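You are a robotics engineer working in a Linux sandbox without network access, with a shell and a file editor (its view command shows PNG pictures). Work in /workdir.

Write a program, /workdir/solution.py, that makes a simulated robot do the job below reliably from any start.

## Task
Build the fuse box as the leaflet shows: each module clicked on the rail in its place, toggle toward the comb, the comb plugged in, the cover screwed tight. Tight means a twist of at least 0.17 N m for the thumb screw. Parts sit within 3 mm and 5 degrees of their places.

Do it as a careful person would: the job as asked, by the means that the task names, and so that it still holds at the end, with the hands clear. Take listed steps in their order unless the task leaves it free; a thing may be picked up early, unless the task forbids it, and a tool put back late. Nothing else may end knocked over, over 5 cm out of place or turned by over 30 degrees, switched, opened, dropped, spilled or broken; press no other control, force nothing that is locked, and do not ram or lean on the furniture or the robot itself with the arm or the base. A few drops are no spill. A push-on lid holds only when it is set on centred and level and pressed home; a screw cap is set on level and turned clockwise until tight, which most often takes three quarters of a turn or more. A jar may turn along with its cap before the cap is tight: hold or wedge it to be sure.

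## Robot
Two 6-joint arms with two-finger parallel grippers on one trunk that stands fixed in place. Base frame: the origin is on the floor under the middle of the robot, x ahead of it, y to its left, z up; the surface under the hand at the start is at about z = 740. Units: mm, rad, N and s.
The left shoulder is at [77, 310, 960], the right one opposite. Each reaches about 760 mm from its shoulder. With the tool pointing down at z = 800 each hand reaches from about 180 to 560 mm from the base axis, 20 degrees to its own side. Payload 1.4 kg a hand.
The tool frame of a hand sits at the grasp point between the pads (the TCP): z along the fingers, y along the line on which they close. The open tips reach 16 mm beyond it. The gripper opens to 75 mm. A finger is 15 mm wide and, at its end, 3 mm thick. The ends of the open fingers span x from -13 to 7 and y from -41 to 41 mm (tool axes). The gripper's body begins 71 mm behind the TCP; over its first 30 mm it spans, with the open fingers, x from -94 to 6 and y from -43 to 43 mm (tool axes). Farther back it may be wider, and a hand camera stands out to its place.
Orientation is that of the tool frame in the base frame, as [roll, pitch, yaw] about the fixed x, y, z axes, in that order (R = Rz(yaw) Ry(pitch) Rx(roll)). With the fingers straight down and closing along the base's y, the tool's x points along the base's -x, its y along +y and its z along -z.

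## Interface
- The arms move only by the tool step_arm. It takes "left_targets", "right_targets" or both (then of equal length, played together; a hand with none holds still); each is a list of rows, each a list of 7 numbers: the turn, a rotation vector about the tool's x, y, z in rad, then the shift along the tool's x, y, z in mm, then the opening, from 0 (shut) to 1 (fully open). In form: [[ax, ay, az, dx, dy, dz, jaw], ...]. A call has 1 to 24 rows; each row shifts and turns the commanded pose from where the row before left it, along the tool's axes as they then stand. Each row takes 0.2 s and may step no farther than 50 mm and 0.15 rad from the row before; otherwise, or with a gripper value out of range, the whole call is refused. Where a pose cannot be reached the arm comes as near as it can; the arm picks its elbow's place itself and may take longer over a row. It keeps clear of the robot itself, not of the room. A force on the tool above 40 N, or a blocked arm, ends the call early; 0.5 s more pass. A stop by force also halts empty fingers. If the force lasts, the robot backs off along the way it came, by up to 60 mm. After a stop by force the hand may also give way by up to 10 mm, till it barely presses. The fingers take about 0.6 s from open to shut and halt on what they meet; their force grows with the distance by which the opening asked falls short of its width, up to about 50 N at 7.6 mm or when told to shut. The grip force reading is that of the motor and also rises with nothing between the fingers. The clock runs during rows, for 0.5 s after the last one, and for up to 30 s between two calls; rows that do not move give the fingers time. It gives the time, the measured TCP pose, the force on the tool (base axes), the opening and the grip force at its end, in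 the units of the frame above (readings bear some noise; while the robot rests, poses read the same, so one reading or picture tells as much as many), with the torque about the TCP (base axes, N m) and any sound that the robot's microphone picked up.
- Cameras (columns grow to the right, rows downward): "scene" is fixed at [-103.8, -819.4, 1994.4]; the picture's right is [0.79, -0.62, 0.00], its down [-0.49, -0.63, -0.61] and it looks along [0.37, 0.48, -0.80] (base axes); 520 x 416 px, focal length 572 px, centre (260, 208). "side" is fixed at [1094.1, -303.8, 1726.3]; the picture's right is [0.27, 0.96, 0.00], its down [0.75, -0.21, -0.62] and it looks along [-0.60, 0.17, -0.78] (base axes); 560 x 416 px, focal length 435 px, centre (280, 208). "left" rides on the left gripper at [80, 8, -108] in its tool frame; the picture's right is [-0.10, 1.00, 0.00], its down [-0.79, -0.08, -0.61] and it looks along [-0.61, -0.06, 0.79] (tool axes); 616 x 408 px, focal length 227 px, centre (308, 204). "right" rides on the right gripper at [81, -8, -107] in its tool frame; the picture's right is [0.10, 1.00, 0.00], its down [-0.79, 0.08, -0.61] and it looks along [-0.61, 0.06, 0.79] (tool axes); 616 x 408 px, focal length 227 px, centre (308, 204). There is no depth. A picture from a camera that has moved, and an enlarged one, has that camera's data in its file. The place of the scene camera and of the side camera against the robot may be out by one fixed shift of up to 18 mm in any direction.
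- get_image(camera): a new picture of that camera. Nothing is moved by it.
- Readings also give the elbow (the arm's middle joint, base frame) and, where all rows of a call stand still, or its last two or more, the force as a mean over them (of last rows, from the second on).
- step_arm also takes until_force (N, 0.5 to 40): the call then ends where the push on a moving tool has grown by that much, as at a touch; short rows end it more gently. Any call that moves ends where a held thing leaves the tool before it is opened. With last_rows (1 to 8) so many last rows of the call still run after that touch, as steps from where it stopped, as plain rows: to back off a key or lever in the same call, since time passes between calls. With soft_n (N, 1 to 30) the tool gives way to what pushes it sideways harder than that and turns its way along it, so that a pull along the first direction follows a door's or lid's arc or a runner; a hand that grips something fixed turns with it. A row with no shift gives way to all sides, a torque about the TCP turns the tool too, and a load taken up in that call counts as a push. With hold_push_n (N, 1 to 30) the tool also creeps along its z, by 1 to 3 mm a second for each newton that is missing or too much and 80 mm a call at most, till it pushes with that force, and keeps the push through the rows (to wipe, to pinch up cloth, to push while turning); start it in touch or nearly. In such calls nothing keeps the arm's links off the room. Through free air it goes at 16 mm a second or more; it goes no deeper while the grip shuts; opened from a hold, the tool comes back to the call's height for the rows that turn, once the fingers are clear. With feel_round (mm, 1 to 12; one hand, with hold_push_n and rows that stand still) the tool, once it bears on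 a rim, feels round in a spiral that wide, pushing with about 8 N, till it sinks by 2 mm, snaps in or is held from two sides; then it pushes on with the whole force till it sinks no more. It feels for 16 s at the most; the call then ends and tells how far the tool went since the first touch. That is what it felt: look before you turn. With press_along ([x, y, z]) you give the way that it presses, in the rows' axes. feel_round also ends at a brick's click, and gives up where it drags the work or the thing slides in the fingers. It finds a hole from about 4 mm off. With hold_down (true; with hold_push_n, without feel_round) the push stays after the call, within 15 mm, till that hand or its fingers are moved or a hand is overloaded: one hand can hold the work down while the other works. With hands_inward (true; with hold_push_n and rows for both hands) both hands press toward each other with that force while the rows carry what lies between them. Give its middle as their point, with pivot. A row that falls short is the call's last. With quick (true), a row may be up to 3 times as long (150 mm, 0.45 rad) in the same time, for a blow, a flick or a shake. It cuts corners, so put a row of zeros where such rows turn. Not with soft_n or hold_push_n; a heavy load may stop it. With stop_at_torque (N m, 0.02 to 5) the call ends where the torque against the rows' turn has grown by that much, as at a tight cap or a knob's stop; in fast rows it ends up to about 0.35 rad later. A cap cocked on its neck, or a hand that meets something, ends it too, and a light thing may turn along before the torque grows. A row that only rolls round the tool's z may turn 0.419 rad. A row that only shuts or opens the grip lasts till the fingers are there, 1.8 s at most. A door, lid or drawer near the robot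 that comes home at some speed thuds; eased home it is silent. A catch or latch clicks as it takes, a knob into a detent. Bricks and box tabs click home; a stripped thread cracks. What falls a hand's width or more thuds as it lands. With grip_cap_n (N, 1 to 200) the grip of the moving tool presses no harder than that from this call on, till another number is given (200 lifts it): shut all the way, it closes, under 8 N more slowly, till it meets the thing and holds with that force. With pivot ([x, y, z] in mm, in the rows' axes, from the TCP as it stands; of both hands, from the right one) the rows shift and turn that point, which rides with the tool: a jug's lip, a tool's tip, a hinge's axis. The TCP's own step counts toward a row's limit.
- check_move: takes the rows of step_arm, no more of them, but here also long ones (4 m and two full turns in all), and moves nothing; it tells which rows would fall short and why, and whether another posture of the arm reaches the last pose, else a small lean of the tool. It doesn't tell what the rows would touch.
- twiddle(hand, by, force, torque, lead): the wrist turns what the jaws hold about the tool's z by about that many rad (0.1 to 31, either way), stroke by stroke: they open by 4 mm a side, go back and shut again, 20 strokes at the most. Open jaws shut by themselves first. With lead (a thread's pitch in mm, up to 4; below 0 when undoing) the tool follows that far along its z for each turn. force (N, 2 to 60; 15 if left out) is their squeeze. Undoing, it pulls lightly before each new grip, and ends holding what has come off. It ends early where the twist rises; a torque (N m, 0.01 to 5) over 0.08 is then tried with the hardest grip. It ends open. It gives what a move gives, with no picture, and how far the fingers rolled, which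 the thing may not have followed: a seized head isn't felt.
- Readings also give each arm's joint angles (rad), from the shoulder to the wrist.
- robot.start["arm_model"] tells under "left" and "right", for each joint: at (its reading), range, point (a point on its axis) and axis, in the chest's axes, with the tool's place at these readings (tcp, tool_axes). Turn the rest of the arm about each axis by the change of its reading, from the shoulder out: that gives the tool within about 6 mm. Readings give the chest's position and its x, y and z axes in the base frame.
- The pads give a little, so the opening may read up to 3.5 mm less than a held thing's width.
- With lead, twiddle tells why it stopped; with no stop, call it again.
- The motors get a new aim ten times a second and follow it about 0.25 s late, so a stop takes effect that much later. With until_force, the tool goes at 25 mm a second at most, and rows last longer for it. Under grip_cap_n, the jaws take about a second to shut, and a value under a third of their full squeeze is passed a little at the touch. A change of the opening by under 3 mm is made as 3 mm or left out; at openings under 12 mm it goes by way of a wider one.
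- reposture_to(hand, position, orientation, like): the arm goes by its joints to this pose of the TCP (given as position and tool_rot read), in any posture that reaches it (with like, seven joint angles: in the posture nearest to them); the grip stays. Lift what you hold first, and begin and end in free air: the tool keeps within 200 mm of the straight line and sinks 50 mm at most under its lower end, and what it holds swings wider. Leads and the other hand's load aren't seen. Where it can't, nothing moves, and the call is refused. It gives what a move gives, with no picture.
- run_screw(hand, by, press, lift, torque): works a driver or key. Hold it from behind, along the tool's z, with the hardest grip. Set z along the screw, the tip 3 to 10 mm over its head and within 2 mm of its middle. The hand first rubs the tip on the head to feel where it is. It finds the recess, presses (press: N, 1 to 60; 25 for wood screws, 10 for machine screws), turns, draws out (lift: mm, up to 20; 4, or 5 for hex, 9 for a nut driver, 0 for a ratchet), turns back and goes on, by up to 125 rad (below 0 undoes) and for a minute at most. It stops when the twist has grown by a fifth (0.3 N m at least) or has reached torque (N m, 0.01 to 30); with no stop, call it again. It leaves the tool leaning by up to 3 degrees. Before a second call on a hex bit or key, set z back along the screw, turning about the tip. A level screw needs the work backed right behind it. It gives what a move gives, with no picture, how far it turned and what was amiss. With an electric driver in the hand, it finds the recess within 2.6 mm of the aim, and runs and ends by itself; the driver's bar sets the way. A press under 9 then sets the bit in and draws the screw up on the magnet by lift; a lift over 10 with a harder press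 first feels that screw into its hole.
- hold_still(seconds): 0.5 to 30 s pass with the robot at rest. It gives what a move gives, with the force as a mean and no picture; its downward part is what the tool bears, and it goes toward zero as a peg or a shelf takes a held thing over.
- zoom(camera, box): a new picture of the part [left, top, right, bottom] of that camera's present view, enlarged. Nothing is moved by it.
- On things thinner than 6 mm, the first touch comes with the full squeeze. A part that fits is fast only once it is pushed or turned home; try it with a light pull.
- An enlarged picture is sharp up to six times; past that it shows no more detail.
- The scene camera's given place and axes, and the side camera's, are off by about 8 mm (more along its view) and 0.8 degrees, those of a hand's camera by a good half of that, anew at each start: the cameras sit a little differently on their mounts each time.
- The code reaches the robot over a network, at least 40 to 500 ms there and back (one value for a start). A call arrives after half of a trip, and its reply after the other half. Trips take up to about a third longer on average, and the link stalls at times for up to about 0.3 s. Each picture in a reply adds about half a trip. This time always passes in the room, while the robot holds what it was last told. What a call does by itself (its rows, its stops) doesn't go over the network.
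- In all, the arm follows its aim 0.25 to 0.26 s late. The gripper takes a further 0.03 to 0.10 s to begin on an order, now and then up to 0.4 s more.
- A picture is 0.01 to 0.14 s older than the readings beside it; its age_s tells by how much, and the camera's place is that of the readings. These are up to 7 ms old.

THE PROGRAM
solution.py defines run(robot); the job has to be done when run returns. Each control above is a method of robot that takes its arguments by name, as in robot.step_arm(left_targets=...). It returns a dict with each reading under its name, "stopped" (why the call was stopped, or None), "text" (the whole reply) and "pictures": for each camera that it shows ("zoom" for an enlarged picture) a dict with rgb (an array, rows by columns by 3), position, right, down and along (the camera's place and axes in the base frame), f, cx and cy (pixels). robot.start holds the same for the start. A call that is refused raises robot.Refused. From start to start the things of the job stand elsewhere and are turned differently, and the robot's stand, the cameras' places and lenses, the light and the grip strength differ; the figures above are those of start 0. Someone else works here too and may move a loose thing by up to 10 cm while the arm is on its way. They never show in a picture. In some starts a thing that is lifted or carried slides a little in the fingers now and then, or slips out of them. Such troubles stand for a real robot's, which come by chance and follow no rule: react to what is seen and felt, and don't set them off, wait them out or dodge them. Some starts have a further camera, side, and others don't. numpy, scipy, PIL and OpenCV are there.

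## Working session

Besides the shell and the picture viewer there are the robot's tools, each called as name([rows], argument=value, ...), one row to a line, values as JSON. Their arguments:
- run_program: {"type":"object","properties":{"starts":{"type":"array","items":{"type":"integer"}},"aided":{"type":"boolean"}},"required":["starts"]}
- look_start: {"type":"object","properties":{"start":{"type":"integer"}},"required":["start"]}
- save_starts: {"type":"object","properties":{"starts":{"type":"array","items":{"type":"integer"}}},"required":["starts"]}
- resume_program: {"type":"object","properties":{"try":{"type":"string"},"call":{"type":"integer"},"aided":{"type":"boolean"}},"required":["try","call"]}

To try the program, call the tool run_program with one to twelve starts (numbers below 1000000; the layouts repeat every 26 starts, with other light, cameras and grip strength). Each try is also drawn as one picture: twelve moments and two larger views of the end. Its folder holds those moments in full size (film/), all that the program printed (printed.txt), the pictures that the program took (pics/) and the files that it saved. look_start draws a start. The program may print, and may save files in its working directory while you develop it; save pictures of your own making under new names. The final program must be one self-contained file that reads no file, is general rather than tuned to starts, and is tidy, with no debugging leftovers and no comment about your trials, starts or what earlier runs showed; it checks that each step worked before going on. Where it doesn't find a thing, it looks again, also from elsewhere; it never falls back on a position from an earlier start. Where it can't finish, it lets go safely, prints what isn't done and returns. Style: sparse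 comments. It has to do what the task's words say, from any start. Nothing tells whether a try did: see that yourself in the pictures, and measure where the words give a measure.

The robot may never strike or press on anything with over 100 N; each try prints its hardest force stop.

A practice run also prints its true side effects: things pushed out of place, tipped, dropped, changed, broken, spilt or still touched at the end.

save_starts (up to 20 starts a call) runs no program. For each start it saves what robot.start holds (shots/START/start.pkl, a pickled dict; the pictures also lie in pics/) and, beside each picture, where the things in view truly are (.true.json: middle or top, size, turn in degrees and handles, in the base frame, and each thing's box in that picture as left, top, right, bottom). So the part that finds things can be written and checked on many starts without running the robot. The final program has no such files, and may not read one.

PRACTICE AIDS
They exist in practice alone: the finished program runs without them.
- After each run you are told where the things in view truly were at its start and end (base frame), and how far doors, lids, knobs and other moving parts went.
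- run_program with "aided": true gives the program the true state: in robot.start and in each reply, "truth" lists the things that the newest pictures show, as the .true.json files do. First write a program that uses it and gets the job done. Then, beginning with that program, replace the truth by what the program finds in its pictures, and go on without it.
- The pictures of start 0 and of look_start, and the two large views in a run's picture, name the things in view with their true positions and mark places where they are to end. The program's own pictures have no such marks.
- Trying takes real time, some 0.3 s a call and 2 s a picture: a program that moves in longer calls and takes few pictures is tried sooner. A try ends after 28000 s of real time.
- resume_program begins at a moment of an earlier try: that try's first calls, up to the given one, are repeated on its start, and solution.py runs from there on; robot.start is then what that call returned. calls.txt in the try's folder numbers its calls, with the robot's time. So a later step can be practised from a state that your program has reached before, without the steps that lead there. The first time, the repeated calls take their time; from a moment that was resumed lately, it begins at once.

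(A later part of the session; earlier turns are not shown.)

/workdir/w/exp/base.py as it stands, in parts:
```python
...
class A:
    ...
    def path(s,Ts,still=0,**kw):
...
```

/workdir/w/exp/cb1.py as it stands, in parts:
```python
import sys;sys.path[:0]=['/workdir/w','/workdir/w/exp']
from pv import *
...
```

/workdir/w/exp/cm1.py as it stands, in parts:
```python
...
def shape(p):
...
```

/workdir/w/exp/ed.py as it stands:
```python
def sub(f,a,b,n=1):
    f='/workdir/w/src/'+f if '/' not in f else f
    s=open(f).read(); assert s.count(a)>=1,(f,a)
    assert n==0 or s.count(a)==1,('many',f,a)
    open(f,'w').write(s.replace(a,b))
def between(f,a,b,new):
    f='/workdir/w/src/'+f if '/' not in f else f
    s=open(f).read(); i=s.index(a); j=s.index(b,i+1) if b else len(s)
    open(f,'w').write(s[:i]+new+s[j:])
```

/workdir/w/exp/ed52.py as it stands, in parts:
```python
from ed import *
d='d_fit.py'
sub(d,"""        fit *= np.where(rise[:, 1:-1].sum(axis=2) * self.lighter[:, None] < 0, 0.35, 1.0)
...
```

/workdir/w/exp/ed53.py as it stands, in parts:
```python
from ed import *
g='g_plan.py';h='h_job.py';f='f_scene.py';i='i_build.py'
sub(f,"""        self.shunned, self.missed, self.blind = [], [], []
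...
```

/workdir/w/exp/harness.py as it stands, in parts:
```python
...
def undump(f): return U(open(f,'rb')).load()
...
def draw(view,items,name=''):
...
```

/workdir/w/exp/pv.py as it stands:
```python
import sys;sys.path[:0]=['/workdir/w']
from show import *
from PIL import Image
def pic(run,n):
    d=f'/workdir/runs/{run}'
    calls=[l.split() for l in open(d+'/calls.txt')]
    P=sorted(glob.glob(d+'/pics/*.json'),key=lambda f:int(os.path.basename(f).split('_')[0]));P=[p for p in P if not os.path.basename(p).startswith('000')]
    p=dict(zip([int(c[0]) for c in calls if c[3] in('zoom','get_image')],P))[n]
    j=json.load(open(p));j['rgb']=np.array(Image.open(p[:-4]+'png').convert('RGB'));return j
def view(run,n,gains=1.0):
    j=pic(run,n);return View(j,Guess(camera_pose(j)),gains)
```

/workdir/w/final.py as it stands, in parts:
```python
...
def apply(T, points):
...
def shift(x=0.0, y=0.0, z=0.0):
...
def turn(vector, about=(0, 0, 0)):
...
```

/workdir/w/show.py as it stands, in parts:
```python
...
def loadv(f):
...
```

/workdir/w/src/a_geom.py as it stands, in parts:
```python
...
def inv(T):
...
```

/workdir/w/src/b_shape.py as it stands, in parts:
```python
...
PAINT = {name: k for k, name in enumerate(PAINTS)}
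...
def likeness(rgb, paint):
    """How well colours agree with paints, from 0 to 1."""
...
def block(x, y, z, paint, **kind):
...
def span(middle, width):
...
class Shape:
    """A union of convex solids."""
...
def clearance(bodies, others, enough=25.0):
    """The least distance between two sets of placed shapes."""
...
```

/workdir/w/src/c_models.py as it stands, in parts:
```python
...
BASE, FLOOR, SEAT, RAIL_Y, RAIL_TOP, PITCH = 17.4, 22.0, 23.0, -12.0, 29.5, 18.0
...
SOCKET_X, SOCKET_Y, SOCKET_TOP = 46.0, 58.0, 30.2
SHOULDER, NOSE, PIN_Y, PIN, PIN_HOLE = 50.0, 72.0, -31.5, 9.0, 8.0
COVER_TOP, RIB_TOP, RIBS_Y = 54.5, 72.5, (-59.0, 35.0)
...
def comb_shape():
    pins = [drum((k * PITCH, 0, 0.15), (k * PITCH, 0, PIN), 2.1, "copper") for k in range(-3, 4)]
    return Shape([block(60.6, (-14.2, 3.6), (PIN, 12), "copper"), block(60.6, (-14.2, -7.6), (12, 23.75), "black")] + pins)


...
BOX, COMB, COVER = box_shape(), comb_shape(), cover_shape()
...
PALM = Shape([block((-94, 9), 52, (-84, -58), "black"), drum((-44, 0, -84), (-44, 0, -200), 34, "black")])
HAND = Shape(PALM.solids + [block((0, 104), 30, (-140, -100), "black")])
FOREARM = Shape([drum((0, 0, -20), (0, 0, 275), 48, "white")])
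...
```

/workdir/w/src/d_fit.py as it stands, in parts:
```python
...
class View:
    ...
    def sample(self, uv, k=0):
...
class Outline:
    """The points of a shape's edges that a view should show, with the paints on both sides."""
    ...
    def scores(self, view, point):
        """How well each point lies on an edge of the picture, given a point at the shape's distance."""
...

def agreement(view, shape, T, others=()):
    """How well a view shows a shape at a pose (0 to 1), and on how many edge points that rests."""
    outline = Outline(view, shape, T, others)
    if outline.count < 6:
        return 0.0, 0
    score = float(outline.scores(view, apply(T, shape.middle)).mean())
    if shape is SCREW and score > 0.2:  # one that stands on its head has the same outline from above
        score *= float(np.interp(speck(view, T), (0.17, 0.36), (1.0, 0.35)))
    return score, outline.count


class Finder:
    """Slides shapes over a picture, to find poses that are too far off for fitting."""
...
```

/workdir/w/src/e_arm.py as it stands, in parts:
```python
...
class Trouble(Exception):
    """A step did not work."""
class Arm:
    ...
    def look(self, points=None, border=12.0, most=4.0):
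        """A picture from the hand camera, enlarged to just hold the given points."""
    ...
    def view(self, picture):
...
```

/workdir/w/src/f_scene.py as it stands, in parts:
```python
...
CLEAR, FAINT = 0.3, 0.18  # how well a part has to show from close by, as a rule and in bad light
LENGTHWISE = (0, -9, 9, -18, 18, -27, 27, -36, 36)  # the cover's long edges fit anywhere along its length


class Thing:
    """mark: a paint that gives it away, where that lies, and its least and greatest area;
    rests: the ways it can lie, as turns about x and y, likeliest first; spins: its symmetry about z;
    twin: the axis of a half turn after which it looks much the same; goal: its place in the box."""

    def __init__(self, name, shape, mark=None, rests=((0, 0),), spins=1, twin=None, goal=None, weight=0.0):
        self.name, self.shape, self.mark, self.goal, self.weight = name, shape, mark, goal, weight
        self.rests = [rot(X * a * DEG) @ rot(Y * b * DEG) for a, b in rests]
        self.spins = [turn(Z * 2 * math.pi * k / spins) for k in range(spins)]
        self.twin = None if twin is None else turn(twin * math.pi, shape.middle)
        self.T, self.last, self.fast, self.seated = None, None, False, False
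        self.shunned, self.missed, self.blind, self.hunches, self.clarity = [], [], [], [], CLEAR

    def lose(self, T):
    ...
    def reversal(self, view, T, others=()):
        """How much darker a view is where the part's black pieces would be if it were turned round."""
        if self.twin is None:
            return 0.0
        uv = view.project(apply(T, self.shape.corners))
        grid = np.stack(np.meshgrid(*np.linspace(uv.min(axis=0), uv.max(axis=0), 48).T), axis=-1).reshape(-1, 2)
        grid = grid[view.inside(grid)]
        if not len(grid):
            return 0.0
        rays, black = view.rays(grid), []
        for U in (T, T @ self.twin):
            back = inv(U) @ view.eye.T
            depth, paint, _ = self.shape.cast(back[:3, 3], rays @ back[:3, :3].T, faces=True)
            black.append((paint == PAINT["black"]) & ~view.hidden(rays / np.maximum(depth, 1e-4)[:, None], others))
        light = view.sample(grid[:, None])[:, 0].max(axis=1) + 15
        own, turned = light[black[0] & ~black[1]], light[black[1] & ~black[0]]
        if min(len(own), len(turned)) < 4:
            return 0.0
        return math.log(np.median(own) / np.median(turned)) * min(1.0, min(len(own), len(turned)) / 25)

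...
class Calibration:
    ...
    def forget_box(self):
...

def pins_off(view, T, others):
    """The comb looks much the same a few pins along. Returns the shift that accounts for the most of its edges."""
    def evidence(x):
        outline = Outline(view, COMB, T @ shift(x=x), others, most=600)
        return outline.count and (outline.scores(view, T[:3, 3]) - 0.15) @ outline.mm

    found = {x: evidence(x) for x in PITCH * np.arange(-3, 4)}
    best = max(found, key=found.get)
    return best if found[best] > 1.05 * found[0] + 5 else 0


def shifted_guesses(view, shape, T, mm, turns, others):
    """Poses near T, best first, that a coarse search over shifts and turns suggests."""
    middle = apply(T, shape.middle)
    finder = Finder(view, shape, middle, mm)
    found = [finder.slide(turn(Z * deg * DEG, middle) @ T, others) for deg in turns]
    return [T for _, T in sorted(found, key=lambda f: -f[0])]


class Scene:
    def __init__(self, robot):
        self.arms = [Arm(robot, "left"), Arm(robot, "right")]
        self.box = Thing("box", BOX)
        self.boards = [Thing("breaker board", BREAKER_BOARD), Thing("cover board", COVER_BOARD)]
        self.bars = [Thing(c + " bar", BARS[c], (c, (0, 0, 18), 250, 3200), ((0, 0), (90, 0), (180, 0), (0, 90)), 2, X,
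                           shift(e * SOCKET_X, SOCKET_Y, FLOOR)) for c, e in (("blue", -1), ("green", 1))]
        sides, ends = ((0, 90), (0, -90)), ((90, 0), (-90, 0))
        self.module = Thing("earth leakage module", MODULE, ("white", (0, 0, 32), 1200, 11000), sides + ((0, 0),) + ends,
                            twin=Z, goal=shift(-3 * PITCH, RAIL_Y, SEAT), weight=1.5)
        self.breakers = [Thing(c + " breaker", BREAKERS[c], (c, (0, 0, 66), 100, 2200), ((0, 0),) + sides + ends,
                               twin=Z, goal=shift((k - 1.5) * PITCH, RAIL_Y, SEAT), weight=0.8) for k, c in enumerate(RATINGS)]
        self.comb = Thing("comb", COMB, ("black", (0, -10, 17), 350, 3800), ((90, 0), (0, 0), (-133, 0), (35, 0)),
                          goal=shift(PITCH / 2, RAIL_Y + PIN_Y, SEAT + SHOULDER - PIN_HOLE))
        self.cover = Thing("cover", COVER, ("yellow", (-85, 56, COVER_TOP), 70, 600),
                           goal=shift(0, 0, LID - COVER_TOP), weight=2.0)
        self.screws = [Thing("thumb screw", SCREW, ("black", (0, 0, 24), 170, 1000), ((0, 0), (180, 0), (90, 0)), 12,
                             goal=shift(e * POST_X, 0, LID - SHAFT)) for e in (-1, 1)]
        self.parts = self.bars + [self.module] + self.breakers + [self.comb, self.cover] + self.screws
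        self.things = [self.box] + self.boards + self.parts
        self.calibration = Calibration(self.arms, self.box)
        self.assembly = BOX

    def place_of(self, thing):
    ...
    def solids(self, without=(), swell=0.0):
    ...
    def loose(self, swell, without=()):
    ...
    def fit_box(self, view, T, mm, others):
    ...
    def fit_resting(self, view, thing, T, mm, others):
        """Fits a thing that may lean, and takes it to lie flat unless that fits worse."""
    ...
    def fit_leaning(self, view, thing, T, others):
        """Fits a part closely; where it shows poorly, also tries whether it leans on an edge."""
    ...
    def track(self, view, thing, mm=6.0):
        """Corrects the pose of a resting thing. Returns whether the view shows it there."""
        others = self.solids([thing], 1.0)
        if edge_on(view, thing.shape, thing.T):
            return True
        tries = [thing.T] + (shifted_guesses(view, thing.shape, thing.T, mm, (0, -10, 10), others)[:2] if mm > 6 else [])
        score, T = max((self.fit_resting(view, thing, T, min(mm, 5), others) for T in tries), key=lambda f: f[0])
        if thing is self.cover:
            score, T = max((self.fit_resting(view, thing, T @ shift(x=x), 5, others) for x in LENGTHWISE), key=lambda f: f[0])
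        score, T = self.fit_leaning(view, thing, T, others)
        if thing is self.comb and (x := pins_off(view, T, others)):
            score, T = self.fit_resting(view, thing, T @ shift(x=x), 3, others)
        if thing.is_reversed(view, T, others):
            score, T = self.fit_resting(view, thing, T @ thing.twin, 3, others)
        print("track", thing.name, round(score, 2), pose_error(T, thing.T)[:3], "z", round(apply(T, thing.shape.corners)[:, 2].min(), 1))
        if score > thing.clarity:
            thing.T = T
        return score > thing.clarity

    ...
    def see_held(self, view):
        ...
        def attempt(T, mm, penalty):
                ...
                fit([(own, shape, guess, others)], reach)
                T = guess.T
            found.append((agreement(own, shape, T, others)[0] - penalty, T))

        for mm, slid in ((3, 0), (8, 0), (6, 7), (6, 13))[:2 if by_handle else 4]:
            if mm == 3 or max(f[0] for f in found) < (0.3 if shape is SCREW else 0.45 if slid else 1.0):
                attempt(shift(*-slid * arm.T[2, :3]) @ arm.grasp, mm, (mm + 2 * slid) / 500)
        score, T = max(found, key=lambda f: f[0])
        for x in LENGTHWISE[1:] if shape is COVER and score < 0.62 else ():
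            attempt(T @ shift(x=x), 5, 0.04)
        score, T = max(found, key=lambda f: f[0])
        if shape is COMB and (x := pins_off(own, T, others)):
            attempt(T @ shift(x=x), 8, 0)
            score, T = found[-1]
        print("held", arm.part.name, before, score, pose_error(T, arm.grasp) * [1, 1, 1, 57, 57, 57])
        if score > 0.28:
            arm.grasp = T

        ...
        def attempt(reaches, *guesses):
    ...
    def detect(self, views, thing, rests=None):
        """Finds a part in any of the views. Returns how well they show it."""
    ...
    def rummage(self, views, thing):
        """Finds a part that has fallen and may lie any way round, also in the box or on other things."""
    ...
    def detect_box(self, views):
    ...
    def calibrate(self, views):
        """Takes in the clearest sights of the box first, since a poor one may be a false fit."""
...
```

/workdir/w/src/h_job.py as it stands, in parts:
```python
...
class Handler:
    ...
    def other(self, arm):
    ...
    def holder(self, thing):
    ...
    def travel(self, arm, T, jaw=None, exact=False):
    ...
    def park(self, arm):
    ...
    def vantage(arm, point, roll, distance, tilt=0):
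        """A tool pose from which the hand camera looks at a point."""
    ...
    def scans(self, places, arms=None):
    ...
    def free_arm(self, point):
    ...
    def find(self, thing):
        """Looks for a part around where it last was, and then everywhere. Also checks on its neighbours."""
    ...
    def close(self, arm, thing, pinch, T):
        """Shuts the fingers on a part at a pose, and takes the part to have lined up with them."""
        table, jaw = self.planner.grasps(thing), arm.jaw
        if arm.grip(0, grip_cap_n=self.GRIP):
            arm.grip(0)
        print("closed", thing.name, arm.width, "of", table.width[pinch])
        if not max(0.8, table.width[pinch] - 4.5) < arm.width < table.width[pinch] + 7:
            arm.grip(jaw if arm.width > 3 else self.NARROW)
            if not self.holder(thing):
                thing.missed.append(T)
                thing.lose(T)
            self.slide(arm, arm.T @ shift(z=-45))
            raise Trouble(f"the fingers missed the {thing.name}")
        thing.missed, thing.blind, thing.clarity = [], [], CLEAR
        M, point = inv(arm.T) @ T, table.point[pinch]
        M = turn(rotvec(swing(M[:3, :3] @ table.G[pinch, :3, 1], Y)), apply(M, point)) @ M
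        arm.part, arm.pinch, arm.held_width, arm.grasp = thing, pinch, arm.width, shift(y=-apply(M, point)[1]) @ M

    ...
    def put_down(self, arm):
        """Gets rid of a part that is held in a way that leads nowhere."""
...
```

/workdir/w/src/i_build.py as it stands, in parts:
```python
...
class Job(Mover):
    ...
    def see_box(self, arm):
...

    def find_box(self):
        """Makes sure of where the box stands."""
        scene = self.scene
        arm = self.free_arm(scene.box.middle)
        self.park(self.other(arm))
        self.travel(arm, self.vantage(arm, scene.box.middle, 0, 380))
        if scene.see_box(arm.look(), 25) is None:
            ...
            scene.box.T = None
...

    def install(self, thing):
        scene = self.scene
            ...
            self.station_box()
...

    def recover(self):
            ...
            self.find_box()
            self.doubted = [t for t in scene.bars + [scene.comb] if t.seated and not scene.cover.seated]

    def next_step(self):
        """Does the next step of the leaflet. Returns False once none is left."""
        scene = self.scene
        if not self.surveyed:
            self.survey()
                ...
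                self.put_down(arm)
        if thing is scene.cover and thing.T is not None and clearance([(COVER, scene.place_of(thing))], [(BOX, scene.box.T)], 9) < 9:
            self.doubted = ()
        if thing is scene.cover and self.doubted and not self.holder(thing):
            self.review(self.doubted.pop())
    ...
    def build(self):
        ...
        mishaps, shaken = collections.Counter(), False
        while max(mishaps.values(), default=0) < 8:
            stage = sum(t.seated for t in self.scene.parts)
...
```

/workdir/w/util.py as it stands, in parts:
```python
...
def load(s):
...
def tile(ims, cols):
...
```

```bash
cd /workdir; cp -r w/src w/src_bak9; cat > /tmp/e1.py <<'E'
import sys;sys.path.insert(0,'/workdir/w/exp')
from ed import *
sub('d_fit.py','''def agreement(view, shape, T, others=()):''','''def copper(view, outline):
    """How well the picture's colour agrees where an outline has copper beside it; a half where it has hardly any."""
    beside = np.array([outline.uv - 2 * outline.normal, outline.uv + 2 * outline.normal])[outline.paint == PAINT["copper"]] if outline.count else ()
    return float(likeness(view.sample(beside), np.array(PAINT["copper"])).mean()) if len(beside) > 20 else 0.5


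def agreement(view, shape, T, others=()):''')
sub('d_fit.py','''    return score, outline.count


class Finder''','''    if shape is COMB:  # any dark strip passes for its handle
        score *= float(np.interp(copper(view, outline), (0.1, 0.4), (0.35, 1.0)))
    return score, outline.count


def evidence(view, shape, T, others):
    """The length of a shape's edges that a view bears out, less a charge for the rest."""
    outline = Outline(view, shape, T, others, most=900)
    return outline.count and (outline.scores(view, apply(T, shape.middle)) - 0.15) @ outline.mm


class Finder''')
sub('f_scene.py','''LENGTHWISE = (0, -9, 9, -18, 18, -27, 27, -36, 36)  # the cover's long edges fit anywhere along its length
''','')
between('f_scene.py','def pins_off(','def shifted_guesses','''def lengthwise(view, shape, T, others):
    """The comb looks much the same a few pins along, and the cover anywhere along its length.
    Returns the shift that accounts for clearly more of their edges, or 0."""
    if shape not in (COMB, COVER):
        return 0
    found = {x: evidence(view, shape, T @ shift(x=x), others) for x in (PITCH * np.arange(-3, 4) if shape is COMB else range(-60, 61))}
    best, own = max(found, key=found.get), max(v for x, v in found.items() if abs(x) < 3)
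    return best if found[best] > (1.05 * own + 5 if shape is COMB else own + 12) else 0


''')
sub('f_scene.py','''        if thing is self.cover:
            score, T = max((self.fit_resting(view, thing, T @ shift(x=x), 5, others) for x in LENGTHWISE), key=lambda f: f[0])
        score, T = self.fit_leaning(view, thing, T, others)
        if thing is self.comb and (x := pins_off(view, T, others)):''','''        if thing is self.cover:
            score, T = self.fit_resting(view, thing, T, 5, others)
        score, T = self.fit_leaning(view, thing, T, others)
        if x := lengthwise(view, thing.shape, T, others):''')
sub('f_scene.py','''        for x in LENGTHWISE[1:] if shape is COVER and score < 0.62 else ():
            attempt(T @ shift(x=x), 5, 0.04)
        score, T = max(found, key=lambda f: f[0])
        if shape is COMB and (x := pins_off(own, T, others)):
            attempt(T @ shift(x=x), 8, 0)''','''        if x := lengthwise(own, shape, T, others):
            attempt(T @ shift(x=x), 8 if shape is COMB else 3, 0)''')
sub('f_scene.py','''        if self.twin is None:
            return 0.0
        uv''','''        if self.twin is None:
            return 0.0
        if self.shape is COMB:
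            _, y, z = apply(inv(T), view.eye.T[:3, 3])
            own, turned = (copper(view, Outline(view, COMB, U, others)) for U in (T, T @ self.twin))
            return turned - own if abs(y) < z and abs(turned - own) > 0.4 else 0.0
        uv''')
sub('f_scene.py','''        """How much darker a view is where the part's black pieces would be if it were turned round."""''','''        """How much better a view shows the part's black pieces, or the comb's copper, if it is turned round."""''')
sub('f_scene.py','''twin: the axis of a half turn after which it looks much the same;''','''twin: a half turn after which it looks much the same;''')
sub('f_scene.py','''        self.twin = None if twin is None else turn(twin * math.pi, shape.middle)''','''        self.twin = None if twin is None else turn(twin * math.pi, (0, HANDLE_Y, 0) if shape is COMB else shape.middle)''')
sub('f_scene.py','''twin: a half turn after''','''twin: the axis of a half turn after''')
sub('f_scene.py','''                          goal=shift(PITCH / 2, RAIL_Y + PIN_Y''','''                          twin=Z, goal=shift(PITCH / 2, RAIL_Y + PIN_Y''')
sub('c_models.py','''SHOULDER, NOSE, PIN_Y, PIN, PIN_HOLE = 50.0, 72.0, -31.5, 9.0, 8.0''','''SHOULDER, NOSE, PIN_Y, PIN, PIN_HOLE, HANDLE_Y = 50.0, 72.0, -31.5, 9.0, 8.0, -10.9''')
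sub('c_models.py','''block(60.6, (-14.2, -7.6), (12, 23.75), "black")''','''block(60.6, span(HANDLE_Y, 6.6), (12, 23.75), "black")''')
sub('c_models.py','''HAND = Shape(''','''CUFF = Shape([block((-94, 9), 52, (-84, -69), "black"), block((-94, 9), 28, (-70, -62), "black"), PALM.solids[1]])
HAND = Shape(''')
E
python3 /tmp/e1.py; grep -n "twin\|PALM" w/src/[e-i]*.py; grep -n "def span" -A3 w/src/*.py; grep -n "def block" -A6 w/src/b_shape.py; sed -n 1,40p runs/052_start64/log.txt | cut -c1-150
```

```text
w/src/e_arm.py:94:        view.riders = [(shape, inv(self.mount), 1.2) for shape in (fingers(self.width), PALM)]
w/src/e_arm.py:245:            shots.append((view, fingers(self.width), hand, [(PALM, shift(3, 0, 16), 0)]))
w/src/f_scene.py:13:    twin: the axis of a half turn after which it looks much the same; goal: its place in the box."""
w/src/f_scene.py:15:    def __init__(self, name, shape, mark=None, rests=((0, 0),), spins=1, twin=None, goal=None, weight=0.0):
w/src/f_scene.py:19:        self.twin = None if twin is None else turn(twin * math.pi, (0, HANDLE_Y, 0) if shape is COMB else shape.middle)
w/src/f_scene.py:49:        if self.twin is None:
w/src/f_scene.py:53:            own, turned = (copper(view, Outline(view, COMB, U, others)) for U in (T, T @ self.twin))
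w/src/f_scene.py:61:        for U in (T, T @ self.twin):
w/src/f_scene.py:183:                            twin=Z, goal=shift(-3 * PITCH, RAIL_Y, SEAT), weight=1.5)
w/src/f_scene.py:185:                               twin=Z, goal=shift((k - 1.5) * PITCH, RAIL_Y, SEAT), weight=0.8) for k, c in enumerate(RATINGS)]
w/src/f_scene.py:187:                          twin=Z, goal=shift(PITCH / 2, RAIL_Y + PIN_Y, SEAT + SHOULDER - PIN_HOLE))
w/src/f_scene.py:315:            score, T = self.fit_resting(view, thing, T @ thing.twin, 3, others)
w/src/f_scene.py:381:            back.eye, own, other = eye, [(PALM, eye.T @ hand, 2.0)], [(PALM, taker.T, 2.0)]
w/src/f_scene.py:474:            if thing.twin is not None and sum(thing.reversal(view, self.shown_at(view, thing, others), others) for view in views) > 0.1:
w/src/f_scene.py:475:                thing.T = thing.T @ thing.twin
w/src/h_job.py:231:        arm.grasp = arm.grasp @ thing.twin
w/src/h_job.py:358:        for twin in self.scene.parts:
w/src/h_job.py:359:            if twin is not thing and twin.shape is thing.shape and twin.T is not None and not (twin.seated or twin.fast):
w/src/h_job.py:361:                    vars(thing)[name], vars(twin)[name] = getattr(twin, name), getattr(thing, name)
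w/src/b_shape.py:91:def span(middle, width):
w/src/b_shape.py-92-    return middle - width / 2, middle + width / 2
w/src/b_shape.py-93-
w/src/b_shape.py-94-
62:def block(x, y, z, paint, **kind):
63-    x, y, z = (np.array([-v, v]) if np.isscalar(v) else v for v in (x, y, z))
64-    return Solid(list(itertools.product(x, y, z)), paint, **kind)
65-
66-
67-def ring(radius):
68-    sides = 12 if radius < 5 else 20
[71] detect box 0.64
[86] box right 0.55 off [ -1.3   8.4  15.2  16.7 -72.8  -2.9]
[86] box right 0.62 off [ 0.4  2.  -1.6  3.5 -1.9  6.7]
[86] box right 0.59 off [-1.9 -1.2 -0.7 -3.8  3.  -0.2]
[86] box left 0.54 off [ 10.9 -18.8   5.6 -86.3  18.2   8.2]
[86] box left 0.55 off [ 0.5  1.5 -2.3  1.2  9.  -7.9]
[86] box left 0.6 off [-3.3 -2.3  0.4  1.   9.8 -4.2]
[86] box left 0.55 off [-1.6  5.4 -4.1 12.6 11.3 -5.6]
[86] box left 0.58 off [ 0.2  2.1 -1.5  5.6  4.3 -2.1]
[86] box left 0.5 off [ 1.6  3.1 -2.7  3.5  0.3  2.6]
[86] box right 0.54 off [-1.6 -7.2 -2.8 -7.4 11.3  5.6]
[86] box right 0.59 off [ 0.7 -4.6 -0.7  2.4  7.8  3.5]
[86] box right 0.64 off [ 1.1 -2.1 -1.4 -3.1  0.9  1. ]
[86] detect cover 0.61 (array([ 525. , -494.7,  785. ]), array([-0.,  0.,  1.]))
[86] detect orange breaker 0.46 (array([421.7, 260.7, 789.9]), array([-0., -0.,  1.]))
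[86] detect blue breaker 0.45 (array([541.2, 307.3, 788. ]), array([-0., -0.,  1.]))
[86] detect blue breaker 0.47 (array([425.8, 405.6, 789.3]), array([-0., -0.,  1.]))
[86] detect yellow breaker 0.43 (array([539.9, 259.2, 789.6]), array([-0., -0.,  1.]))
[86] detect yellow breaker 0.43 (array([425.1, 357.1, 788.8]), array([ 0., -0.,  1.]))
[86] detect red breaker 0.47 (array([424.2, 308.5, 788.9]), array([ 0., -0.,  1.]))
[86] detect breaker board 0.49
[86] detect cover board 0.37
[86] track cover 0.7 [-0.1  0.1  0.3] z 747.6
[86] track orange breaker 0.57 [-0.1  0.2  2.1] z 752.0
[86] track blue breaker 0.53 [-1.3  0.2  3.5] z 751.5
[86] track blue breaker 0.57 [-0.8 -1.1  2.3] z 751.8
[86] track yellow breaker 0.58 [-1.   0.3  2.4] z 752.2
[86] track yellow breaker 0.53 [-0.8 -0.7  2.8] z 751.8
[86] track red breaker 0.48 [-1.9  1.4  3. ] z 751.9
[86] detect blue bar 0.53 (array([613.7, 476.6, 752.3]), array([0., 0., 1.]))
[86] detect green bar 0.43 (array([377.5, 202.9, 744.7]), array([-0.,  1., -0.]))
[86] detect earth leakage module 0.6 (array([488.3, 504.9, 759.2]), array([-1.,  0.,  0.]))
[86] detect comb 0.28 (array([736.3,  18.4, 749. ]), array([0. , 0.5, 0.9]))
[86] detect thumb screw 0.5 (array([ 436.2, -120.3,  754.9]), array([-0., -0.,  1.]))
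[86] detect thumb screw 0.52 (array([ 611.9, -243.8,  759.7]), array([ 0., -0.,  1.]))
[86] == STATE survey t 132.1 cpu 37.8 wall 274.39
[86] box at [588.6 -54. ] -93.15 station [335.  10.]
[86] chain thumb screw ['right 24.4 stand']
[92] track thumb screw 0.65 [-2.8  2.7  0.4] z 740.4
[94] track thumb screw 0.53 [-0.3  0.5 -1.3] z 739.0
```

```bash
cd /workdir; cat > w/exp/len3.py <<'E'
import sys;sys.path[:0]=['/workdir/w','/workdir/w/exp']
from pv import *
L=pickle.load(open('/workdir/w/exp/idx.pkl','rb'))
XS=np.arange(-60,61)
for a,b,f,l in L:
    if b=='cover' and a=='held' and ('052_start41' in f or '042_start9' in f) and int(os.path.basename(f)[:4])<1240:
        v,items,_=loadv(f);s,T,o=items[0];out=[]
        for tight in (0,1):
            if tight: v.riders=[(CUFF if s is PALM else s,M,w) for s,M,w in v.riders]
            t=time.time();e=np.array([evidence(v,COVER,T@shift(x=x),o) for x in XS]);k=e.argmax()
            out.append(f'{XS[k]} +{e[k]-np.where(np.abs(XS-XS[k])>6,e,-99).max():.0f} own+{e[k]-e[58:63].max():.0f}')
        print(os.path.basename(f)[:4],out,round(time.time()-t,1))
E
python3 w/exp/len3.py
```

```text
1076 ['51 +6 own+169', '51 +6 own+169'] 0.6
1082 ['60 +36 own+474', '60 +36 own+474'] 0.7
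1112 ['-21 +43 own+86', '-20 +74 own+113'] 1.2
1116 ['-21 +49 own+85', '-20 +75 own+112'] 0.8
1117 ['-21 +45 own+81', '-20 +81 own+110'] 1.1
1123 ['-20 +43 own+72', '-20 +91 own+107'] 1.2
1132 ['-20 +38 own+84', '-20 +64 own+106'] 0.9
1154 ['-18 +57 own+84', '-18 +87 own+105'] 1.2
1155 ['-18 +46 own+73', '-18 +89 own+103'] 1.0
1159 ['-18 +52 own+76', '-18 +96 own+107'] 0.9
1168 ['-15 +22 own+22', '-15 +44 own+44'] 0.9
1189 ['-15 +42 own+42', '-15 +63 own+63'] 1.0
1190 ['-15 +46 own+46', '-14 +66 own+66'] 0.9
1196 ['-15 +51 own+51', '-15 +81 own+81'] 1.1
1205 ['-14 +45 own+45', '-14 +64 own+64'] 1.3
1211 ['-14 +49 own+49', '-14 +68 own+68'] 1.2
1217 ['-14 +40 own+40', '-14 +61 own+61'] 1.0
1223 ['-14 +33 own+33', '-14 +54 own+54'] 0.9
1229 ['-13 +28 own+28', '-13 +52 own+52'] 1.4
1235 ['-13 +40 own+40', '-13 +51 own+51'] 1.1
1101 ['0 +256 own+0', '0 +256 own+0'] 1.1
1105 ['0 +271 own+0', '0 +271 own+0'] 1.0
1134 ['0 +28 own+0', '0 +28 own+0'] 1.3
1138 ['21 +21 own+21', '21 +29 own+29'] 1.3
1139 ['21 +34 own+34', '21 +41 own+41'] 1.0
1144 ['21 +40 own+40', '21 +48 own+48'] 1.4
1153 ['20 +51 own+64', '20 +53 own+72'] 1.2
1159 ['20 +42 own+69', '20 +51 own+77'] 1.0
1165 ['22 +37 own+72', '22 +51 own+80'] 1.0
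1171 ['22 +40 own+66', '22 +50 own+74'] 1.0
1191 ['23 +42 own+73', '23 +42 own+82'] 1.2
1192 ['36 +56 own+65', '36 +56 own+74'] 1.0
1201 ['36 +49 own+93', '36 +51 own+102'] 1.0
1204 ['36 +44 own+99', '36 +45 own+109'] 1.0
1213 ['36 +45 own+108', '36 +46 own+117'] 1.2
1219 ['39 +43 own+89', '39 +45 own+98'] 0.9
1225 ['39 +46 own+97', '39 +46 own+106'] 1.0
1231 ['40 +46 own+88', '40 +46 own+97'] 1.1
1237 ['39 +43 own+102', '39 +43 own+106'] 1.1
```

```bash
cd /workdir; cat > /tmp/e2.py <<'E'
import sys;sys.path.insert(0,'/workdir/w/exp')
from ed import *
sub('c_models.py','''CUFF = Shape([block((-94, 9), 52, (-84, -69), "black"), block((-94, 9), 28, (-70, -62), "black"), PALM.solids[1]])
''','')
between('i_build.py','    def find_box(self):','    def install(','''    def covered(self):
        """Whether the loose cover lies on the box, as far as is known."""
        cover = self.scene.cover
        middle = cover.last if cover.T is None else cover.middle
        return not (middle is None or cover.seated or self.holder(cover)) and np.linalg.norm((middle - self.scene.box.middle)[:2]) < 150

    def find_box(self):
        """Makes sure of where the box stands, unless the cover hides it."""
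        scene, cover = self.scene, self.scene.cover
        arm = self.free_arm(scene.box.middle)
        self.park(self.other(arm))
        self.travel(arm, self.vantage(arm, scene.box.middle, 0, 380))
        view = arm.look()
        if self.covered() and (cover.T is None or not scene.track(view, cover, 25)):
            self.find(cover)
        if scene.see_box(view, 25) is None and not self.covered():
            views, last = self.scans(self.SCANS, [arm]), scene.box.T
            scene.box.T = None
            scene.detect_box(views)
            if scene.box.T is None:
                scene.box.T = last
                raise Trouble("the box was not found")
            scene.calibration.forget_box()
            scene.calibrate(views)

''')
sub('i_build.py','''        if thing is scene.cover and thing.T is not None and clearance([(COVER, scene.place_of(thing))], [(BOX, scene.box.T)], 9) < 9:
            self.doubted = ()
        if thing is scene.cover and self.doubted and not self.holder(thing):''','''        if thing is scene.cover and self.doubted and not self.holder(thing) and not self.covered():''')
sub('i_build.py','''            self.doubted = [t for t in scene.bars + [scene.comb] if t.seated and not scene.cover.seated]
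''','''            self.doubted = [t for t in scene.bars + [scene.comb] if t.seated and not scene.cover.seated]
        for arm in self.arms:
            arm.mishaps += 1
            if arm.part and arm.mishaps >= 3:  # it may not lie in the fingers as it seems to
                self.put_down(arm)
''')
sub('h_job.py','''        thing.missed, thing.blind, thing.clarity = [], [], CLEAR
''','''        thing.missed, thing.blind, thing.clarity, arm.mishaps = [], [], CLEAR, 0
''')
sub('i_build.py','default=0) < 8:','default=0) < 12:')
E
python3 /tmp/e2.py; sed -n 1,92p w/src/e_arm.py; grep -n "mishaps" w/src/g_plan.py; sed -n '/def landing/,/^    def /p' w/src/g_plan.py
```

```text
from d_fit import *

# ---------------------------------------------------------------- arms

def pose_error(goal, T):
    return np.concatenate([goal[:3, 3] - T[:3, 3], rotvec(goal[:3, :3] @ T[:3, :3].T)])


class Trouble(Exception):
    """A step did not work."""


class Arm:
    """One arm. Its joints are soft and stick, so motor aims lead the wanted angles by the learnt friction."""

    SLACK = np.array([4.0, 1.6, 0.3, 0.6, 2.1, 1.2]) / 1000
    SCATTER = np.array([1.0, 2.5, 6.0, 3.0, 2.0, 2.0]) / 1000
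    LEAD = np.array([[-6, -31, -20, -18, -14, -14], [6, 26, 17, 16, 15, 14]]) / 1000
    STIFFNESS = np.array([80.0, 80.0, 80.0, 40.0, 10.0, 10.0])
    CHOICES = [np.flatnonzero(c) for c in itertools.product((0, 1), repeat=6)][1:]

    def __init__(self, robot, name):
        self.robot, self.name, self.sign = robot, name, 1 if name == "left" else -1
        start = robot.start
        self.kin = Kinematics(start["arm_model"][name], np.array(start["chest position"]))
        self.offset, self.slack = np.zeros(6), np.zeros(6)
        self.lead = self.LEAD.copy()
        self.part = self.grasp = self.pinch = self.motors = None
        self.held_width, self.heard = 0.0, ""
        self.read(start)
        self.aim, self.jaw = self.motors.copy(), self.width
        picture = start["pictures"][name]
        self.lens, self.frame = picture["f"], np.array(np.shape(picture["rgb"])[1::-1], float)
        self.mount = self.told_mount = inv(self.kin.forward(self.motors)) @ camera_pose(picture)
        self.gains = np.ones(3)

    def read(self, reply):
        n = self.name
        told = pose(reply[n + "_position"], Rotation.from_euler("xyz", reply[n + "_tool_rot"]).as_matrix())
        self.update(told, self.kin.angles(reply[n + "_joint angles"]))
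        self.reply, self.width = reply, float(reply[n + "_grip_width"])
        self.heard += "".join(line for line in reply.get("text", "").splitlines() if line.startswith("heard"))
        self.force = np.array(reply.get(n + "_mean force") or reply[n + "_ft_force"], float)

    def update(self, told, q):
        w = np.repeat([1 / 0.2, 1000], 3)
        J = self.kin.jacobian(q) * w[:, None]
        q = q + np.linalg.solve(J.T @ J + 1e6 * np.eye(6), J.T @ (w * pose_error(told, self.kin.forward(q))))
        if self.motors is not None:
            self.slack = np.clip(self.slack - (q - self.motors), -self.SLACK, self.SLACK)
        self.motors = q

    def resync(self, aim):
        """Gives the motors a known aim, since the sum of many rows drifts and a stop changes it."""
        T = self.kin.forward(aim)
        with contextlib.suppress(self.robot.Refused):
            self.read(self.robot.reposture_to(hand=self.name, position=T[:3, 3].tolist(), like=self.kin.readings(aim),
                                              orientation=Rotation.from_matrix(T[:3, :3]).as_euler("xyz").tolist()))
        self.aim = aim

    def look(self, points=None, border=12.0, most=4.0):
        """A picture from the hand camera, enlarged to just hold the given points."""
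        box = None
        if points is not None:
            local = apply(inv(self.T @ self.mount), points)
            local[:, 2] = np.maximum(local[:, 2], 40)
            uv, pad = local[:, :2] / local[:, 2:] * self.lens + self.frame / 2, border * self.lens / local[:, 2:]
            low, high = np.maximum((uv - pad).min(axis=0), 0), np.minimum((uv + pad).max(axis=0), self.frame)
            share = max(((high - low) / self.frame).max(), 1 / most)
            if share < 0.9:
                corner = np.clip((low + high - share * self.frame) / 2, 0, (1 - share) * self.frame)
                box = [*corner, *(corner + share * self.frame)]
        return self.view(self.picture(box))

    def scan(self):
        """The upper two thirds of the hand camera's view, pieced together from enlarged pictures."""
        w, h = self.frame / 3
        tiles = [[self.picture([x * w, y * h, (x + 1) * w, (y + 1) * h]) for x in range(3)] for y in range(2)]
        return self.view(dict(tiles[0][0], rgb=np.vstack([np.hstack([tile["rgb"] for tile in row]) for row in tiles])))

    def picture(self, box=None):
        if box is None:
            picture = self.robot.get_image(camera=self.name)["pictures"][self.name]
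        else:
            picture = self.robot.zoom(camera=self.name, box=[float(v) for v in box])["pictures"]["zoom"]
        told = camera_pose(picture)
        self.told_mount = blend(self.told_mount, inv(self.kin.forward(self.motors)) @ told, 0.3)
        self.update(told @ inv(self.told_mount), self.motors)
        return picture

    def view(self, picture):
        view = View(picture, Guess(self.T @ self.mount), self.gains)
81:        self.random, self.mishaps, self.bold = np.random.default_rng(1), 0, False
225:        G, lax, dice = table.G.copy(), np.zeros((2, len(table.G))), np.random.default_rng(self.mishaps)
226:        price = table.cost + min(self.mishaps, 4) * dice.random(len(G))
251:        cost += min(self.mishaps, 4) * dice.random(len(poses)).astype(np.float32) * (kind != "fit")
    def landing(self, arm):
        """A tool pose that puts the held part down as near and as flat as the hand allows, or None."""
        thing, T, options = arm.part, arm.T @ arm.grasp, []
        upright, places = pose(R=swing(arm.T[:3, 2], -Z) @ T[:3, :3]), [apply(T, thing.shape.middle)] + self.sites(thing)
        flats = [pose(R=swing(T[:3, :3] @ rest[2], Z) @ T[:3, :3]) for rest in thing.rests]
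        for p, flat, share, deg in itertools.product(places, flats, (0, 0.3, 0.6, 1), range(0, 360, 30)):
            end = thing.resting(rot(Z * deg * DEG) @ blend(flat, upright, share)[:3, :3], p)
            level = self.scene.ground(apply(end, thing.shape.corners)).max()
            tool = shift(z=level - TABLE) @ end @ inv(arm.grasp)
            fall = max(0.0, level + 3 - apply(tool, fingers(arm.width + 14).corners)[:, 2].min())
            tool, (far, angle) = shift(z=fall) @ tool, gap(tool, arm.T)
            cost = self.strain(arm, tool, level) + far / 40 + 2 * angle + fall / 2 + 20 * share * gap(flat, upright)[1]
            options.append((float(cost) + max(0.0, np.linalg.norm(p[:2]) - 560) / 6 + 100 * (level > TABLE + BOARD), tool))
        obstacles = self.obstacles(arm, alone=True)
        for cost, tool in sorted(options, key=lambda o: o[0]):
            if cost < 100 and clearance([(thing.shape, shift(z=4) @ tool @ arm.grasp)], obstacles, 3) > 2:
                if self.fits(arm, tool, arm.width, obstacles, 12) < np.inf:
                    return tool
        return None

    def stands(self, thing, keep_clear):
```

```bash
cd /workdir; cat > /tmp/e3.py <<'E'
import sys;sys.path.insert(0,'/workdir/w/exp')
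from ed import *
sub('i_build.py','''            arm.mishaps += 1
            if arm.part and arm.mishaps >= 3:  # it may not lie in the fingers as it seems to
''','''            arm.mishaps += 1
            if arm.part and arm.mishaps % 2 == 0:  # it may not lie in the fingers as it seems to
''')
sub('e_arm.py','''        self.held_width, self.heard = 0.0, ""''','''        self.held_width, self.heard, self.mishaps = 0.0, "", 0''')
E
python3 /tmp/e3.py; cat > w/exp/t41.py <<'E'
import sys;sys.path[:0]=['/workdir/w','/workdir/w/exp']
from pv import *
import builtins;builtins.snap=lambda *a:None
run='/workdir/runs/052_start41'
job,n=undump(run+'/state1499.pkl');S=job.scene
T0=S.cover.T.copy();print('believed',S.cover.middle,S.box.middle)
ims=[]
for m in (1505,1497,1499):
    v,items,name=loadv(f'{run}/v/{m}_box.pkl')
    S.cover.T=T0.copy();t=time.time()
    print(S.track(v,S.cover,25),S.cover.middle,S.cover.T[2,:3]*57,time.time()-t)
    print(S.fit_box(v,S.box.T,8,S.loose(2.))[0])
    ims.append(draw(v,[(COVER,S.cover.T,[])],str(m)))
v,items,name=loadv(f'{run}/v/1505_box.pkl')
S.cover.lose(T0);t=time.time();S.detect([v],S.cover);print(time.time()-t);S.rummage([v],S.cover);print(time.time()-t)
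cv2.imwrite('/workdir/w/o.png',tile(ims[:2],2)[...,::-1])
E
python3 w/exp/t41.py
```

```text
believed [338.7 -54.4 809.2] [342.6 -55.4 784.8]
track cover 0.71 [  6.2 -51.8   5. ] z 753.0
True [ 345.3 -111.9  813.7] [-10.   -1.   56.1] 1.5547044277191162
0.40652043689709455
track cover 0.45 [  8.  -52.8  -2.1] z 758.1
True [ 347.8 -109.1  807. ] [-4.1 -2.1 56.8] 1.924293041229248
0.3699699255969726
track cover 0.75 [  7.6 -52.2   2.9] z 750.9
True [ 347.2 -111.9  811.6] [-9.4 -1.8 56.2] 2.160998821258545
0.4775893191589668
detect cover 0.0 False
0.02042698860168457
detect cover 0.17 (array([ 321.5, -188. ,  892.7]), array([ 0.6,  0.5, -0.6]))
18.341609001159668
```

View /workdir/w/o.png

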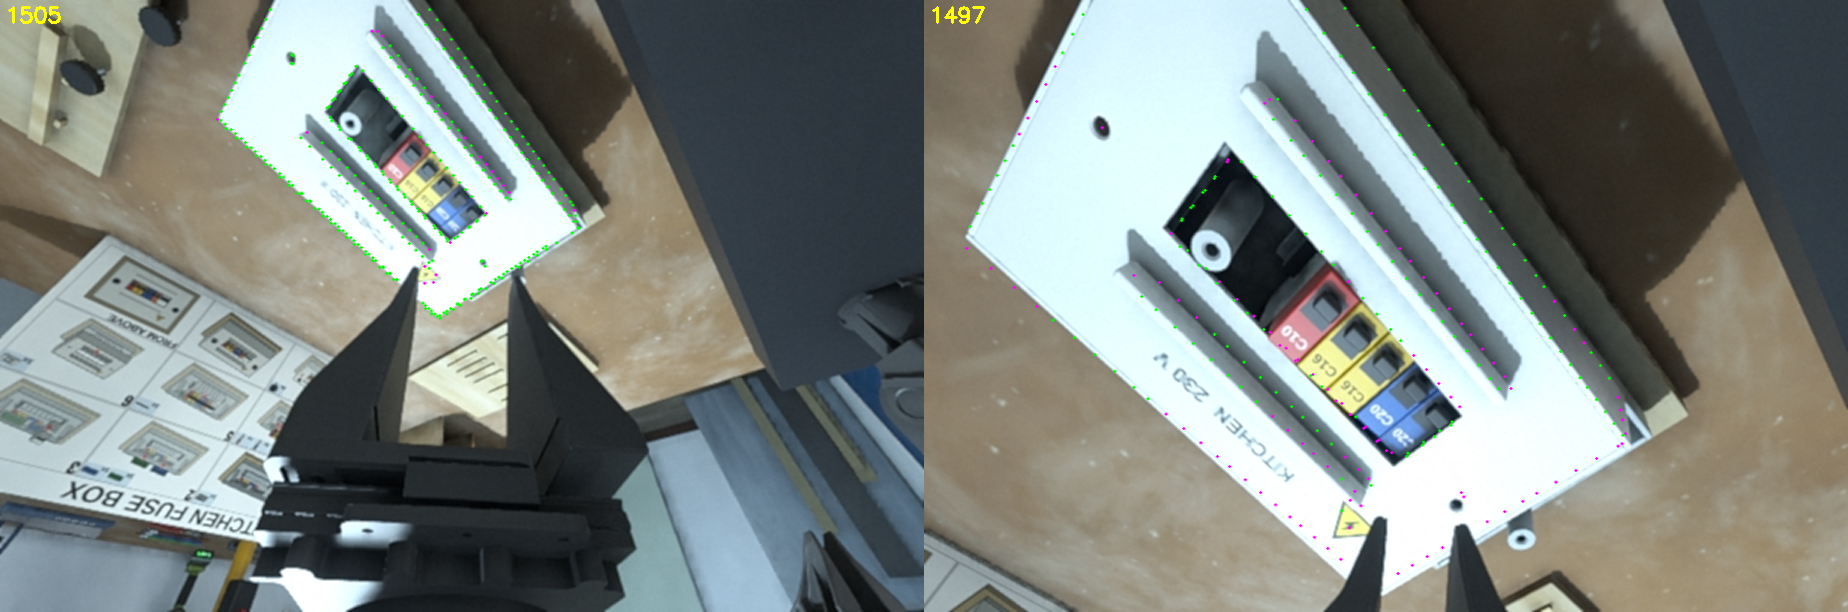

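```bash
cd /workdir; grep -h "TROUBLE Trying" runs/0[45]*/log.txt | sed 's/^\[[0-9]*\] //' | sed -E 's/(orange|blue|yellow|red|green) //' | sort | uniq -c | sort -rn | head -50; grep -l "cover slipped" runs/*/log.txt runs/*/printed.txt; ls -d runs/0[45]*_start* | wc -l
```

```text
     30 TROUBLE Trying again: the fingers missed the comb.
     23 TROUBLE Trying again: found no way to handle the comb.
     21 TROUBLE Trying again: the comb was not found.
     12 TROUBLE Trying again: something was in the way.
     12 TROUBLE Trying again: found no way to handle the bar.
     10 TROUBLE Trying again: the earth leakage module slipped in the fingers.
     10 TROUBLE Trying again: the breaker slipped in the fingers.
      9 TROUBLE Trying again: the thumb screw does not sit in its place.
      8 TROUBLE Trying again: the breaker could not be lined up with its place.
      7 TROUBLE Trying again: the thumb screw would not get tight.
      6 TROUBLE Trying again: the comb was not seen in the other hand.
      6 TROUBLE Trying again: the comb does not sit in its place.
      6 TROUBLE Trying again: the box could not be drawn near.
      6 TROUBLE Trying again: the bar does not sit in its place.
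      6 TROUBLE Trying again: found no way to handle the earth leakage module.
      6 TROUBLE Trying again: found no way to go on with the bar.
      5 TROUBLE Trying again: the fingers missed the thumb screw.
      4 TROUBLE Trying again: the box was not seen under the cover.
      4 TROUBLE Trying again: the box was not found.
      4 TROUBLE Trying again: the bar slipped in the fingers.
      4 TROUBLE Trying again: could not get a good grip on the comb.
      3 TROUBLE Trying again: the cover could not be lined up with its place.
      3 TROUBLE Trying again: the comb slipped in the fingers.
      3 TROUBLE Trying again: the box was not seen.
      3 TROUBLE Trying again: could not get a good grip on the thumb screw.
      2 TROUBLE Trying again: the fingers missed the earth leakage module.
      2 TROUBLE Trying again: the fingers missed the bar.
      2 TROUBLE Trying again: the fingers lost the thumb screw.
      2 TROUBLE Trying again: the bar could not be lined up with its place.
      2 TROUBLE Trying again: the arm was stopped.
      2 TROUBLE Trying again: found no free way.
      1 TROUBLE Trying again: the thumb screw was not found.
      1 TROUBLE Trying again: the thumb screw does not stand in its hole.
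      1 TROUBLE Trying again: the earth leakage module could not be lined up with its place.
      1 TROUBLE Trying again: found no way to handle the thumb screw.
      1 TROUBLE Trying again: found no way to go on with the thumb screw.
      1 TROUBLE Trying again: could not get a good grip on the earth leakage module.
runs/031_start1/log.txt
runs/031_start1/printed.txt
88
```

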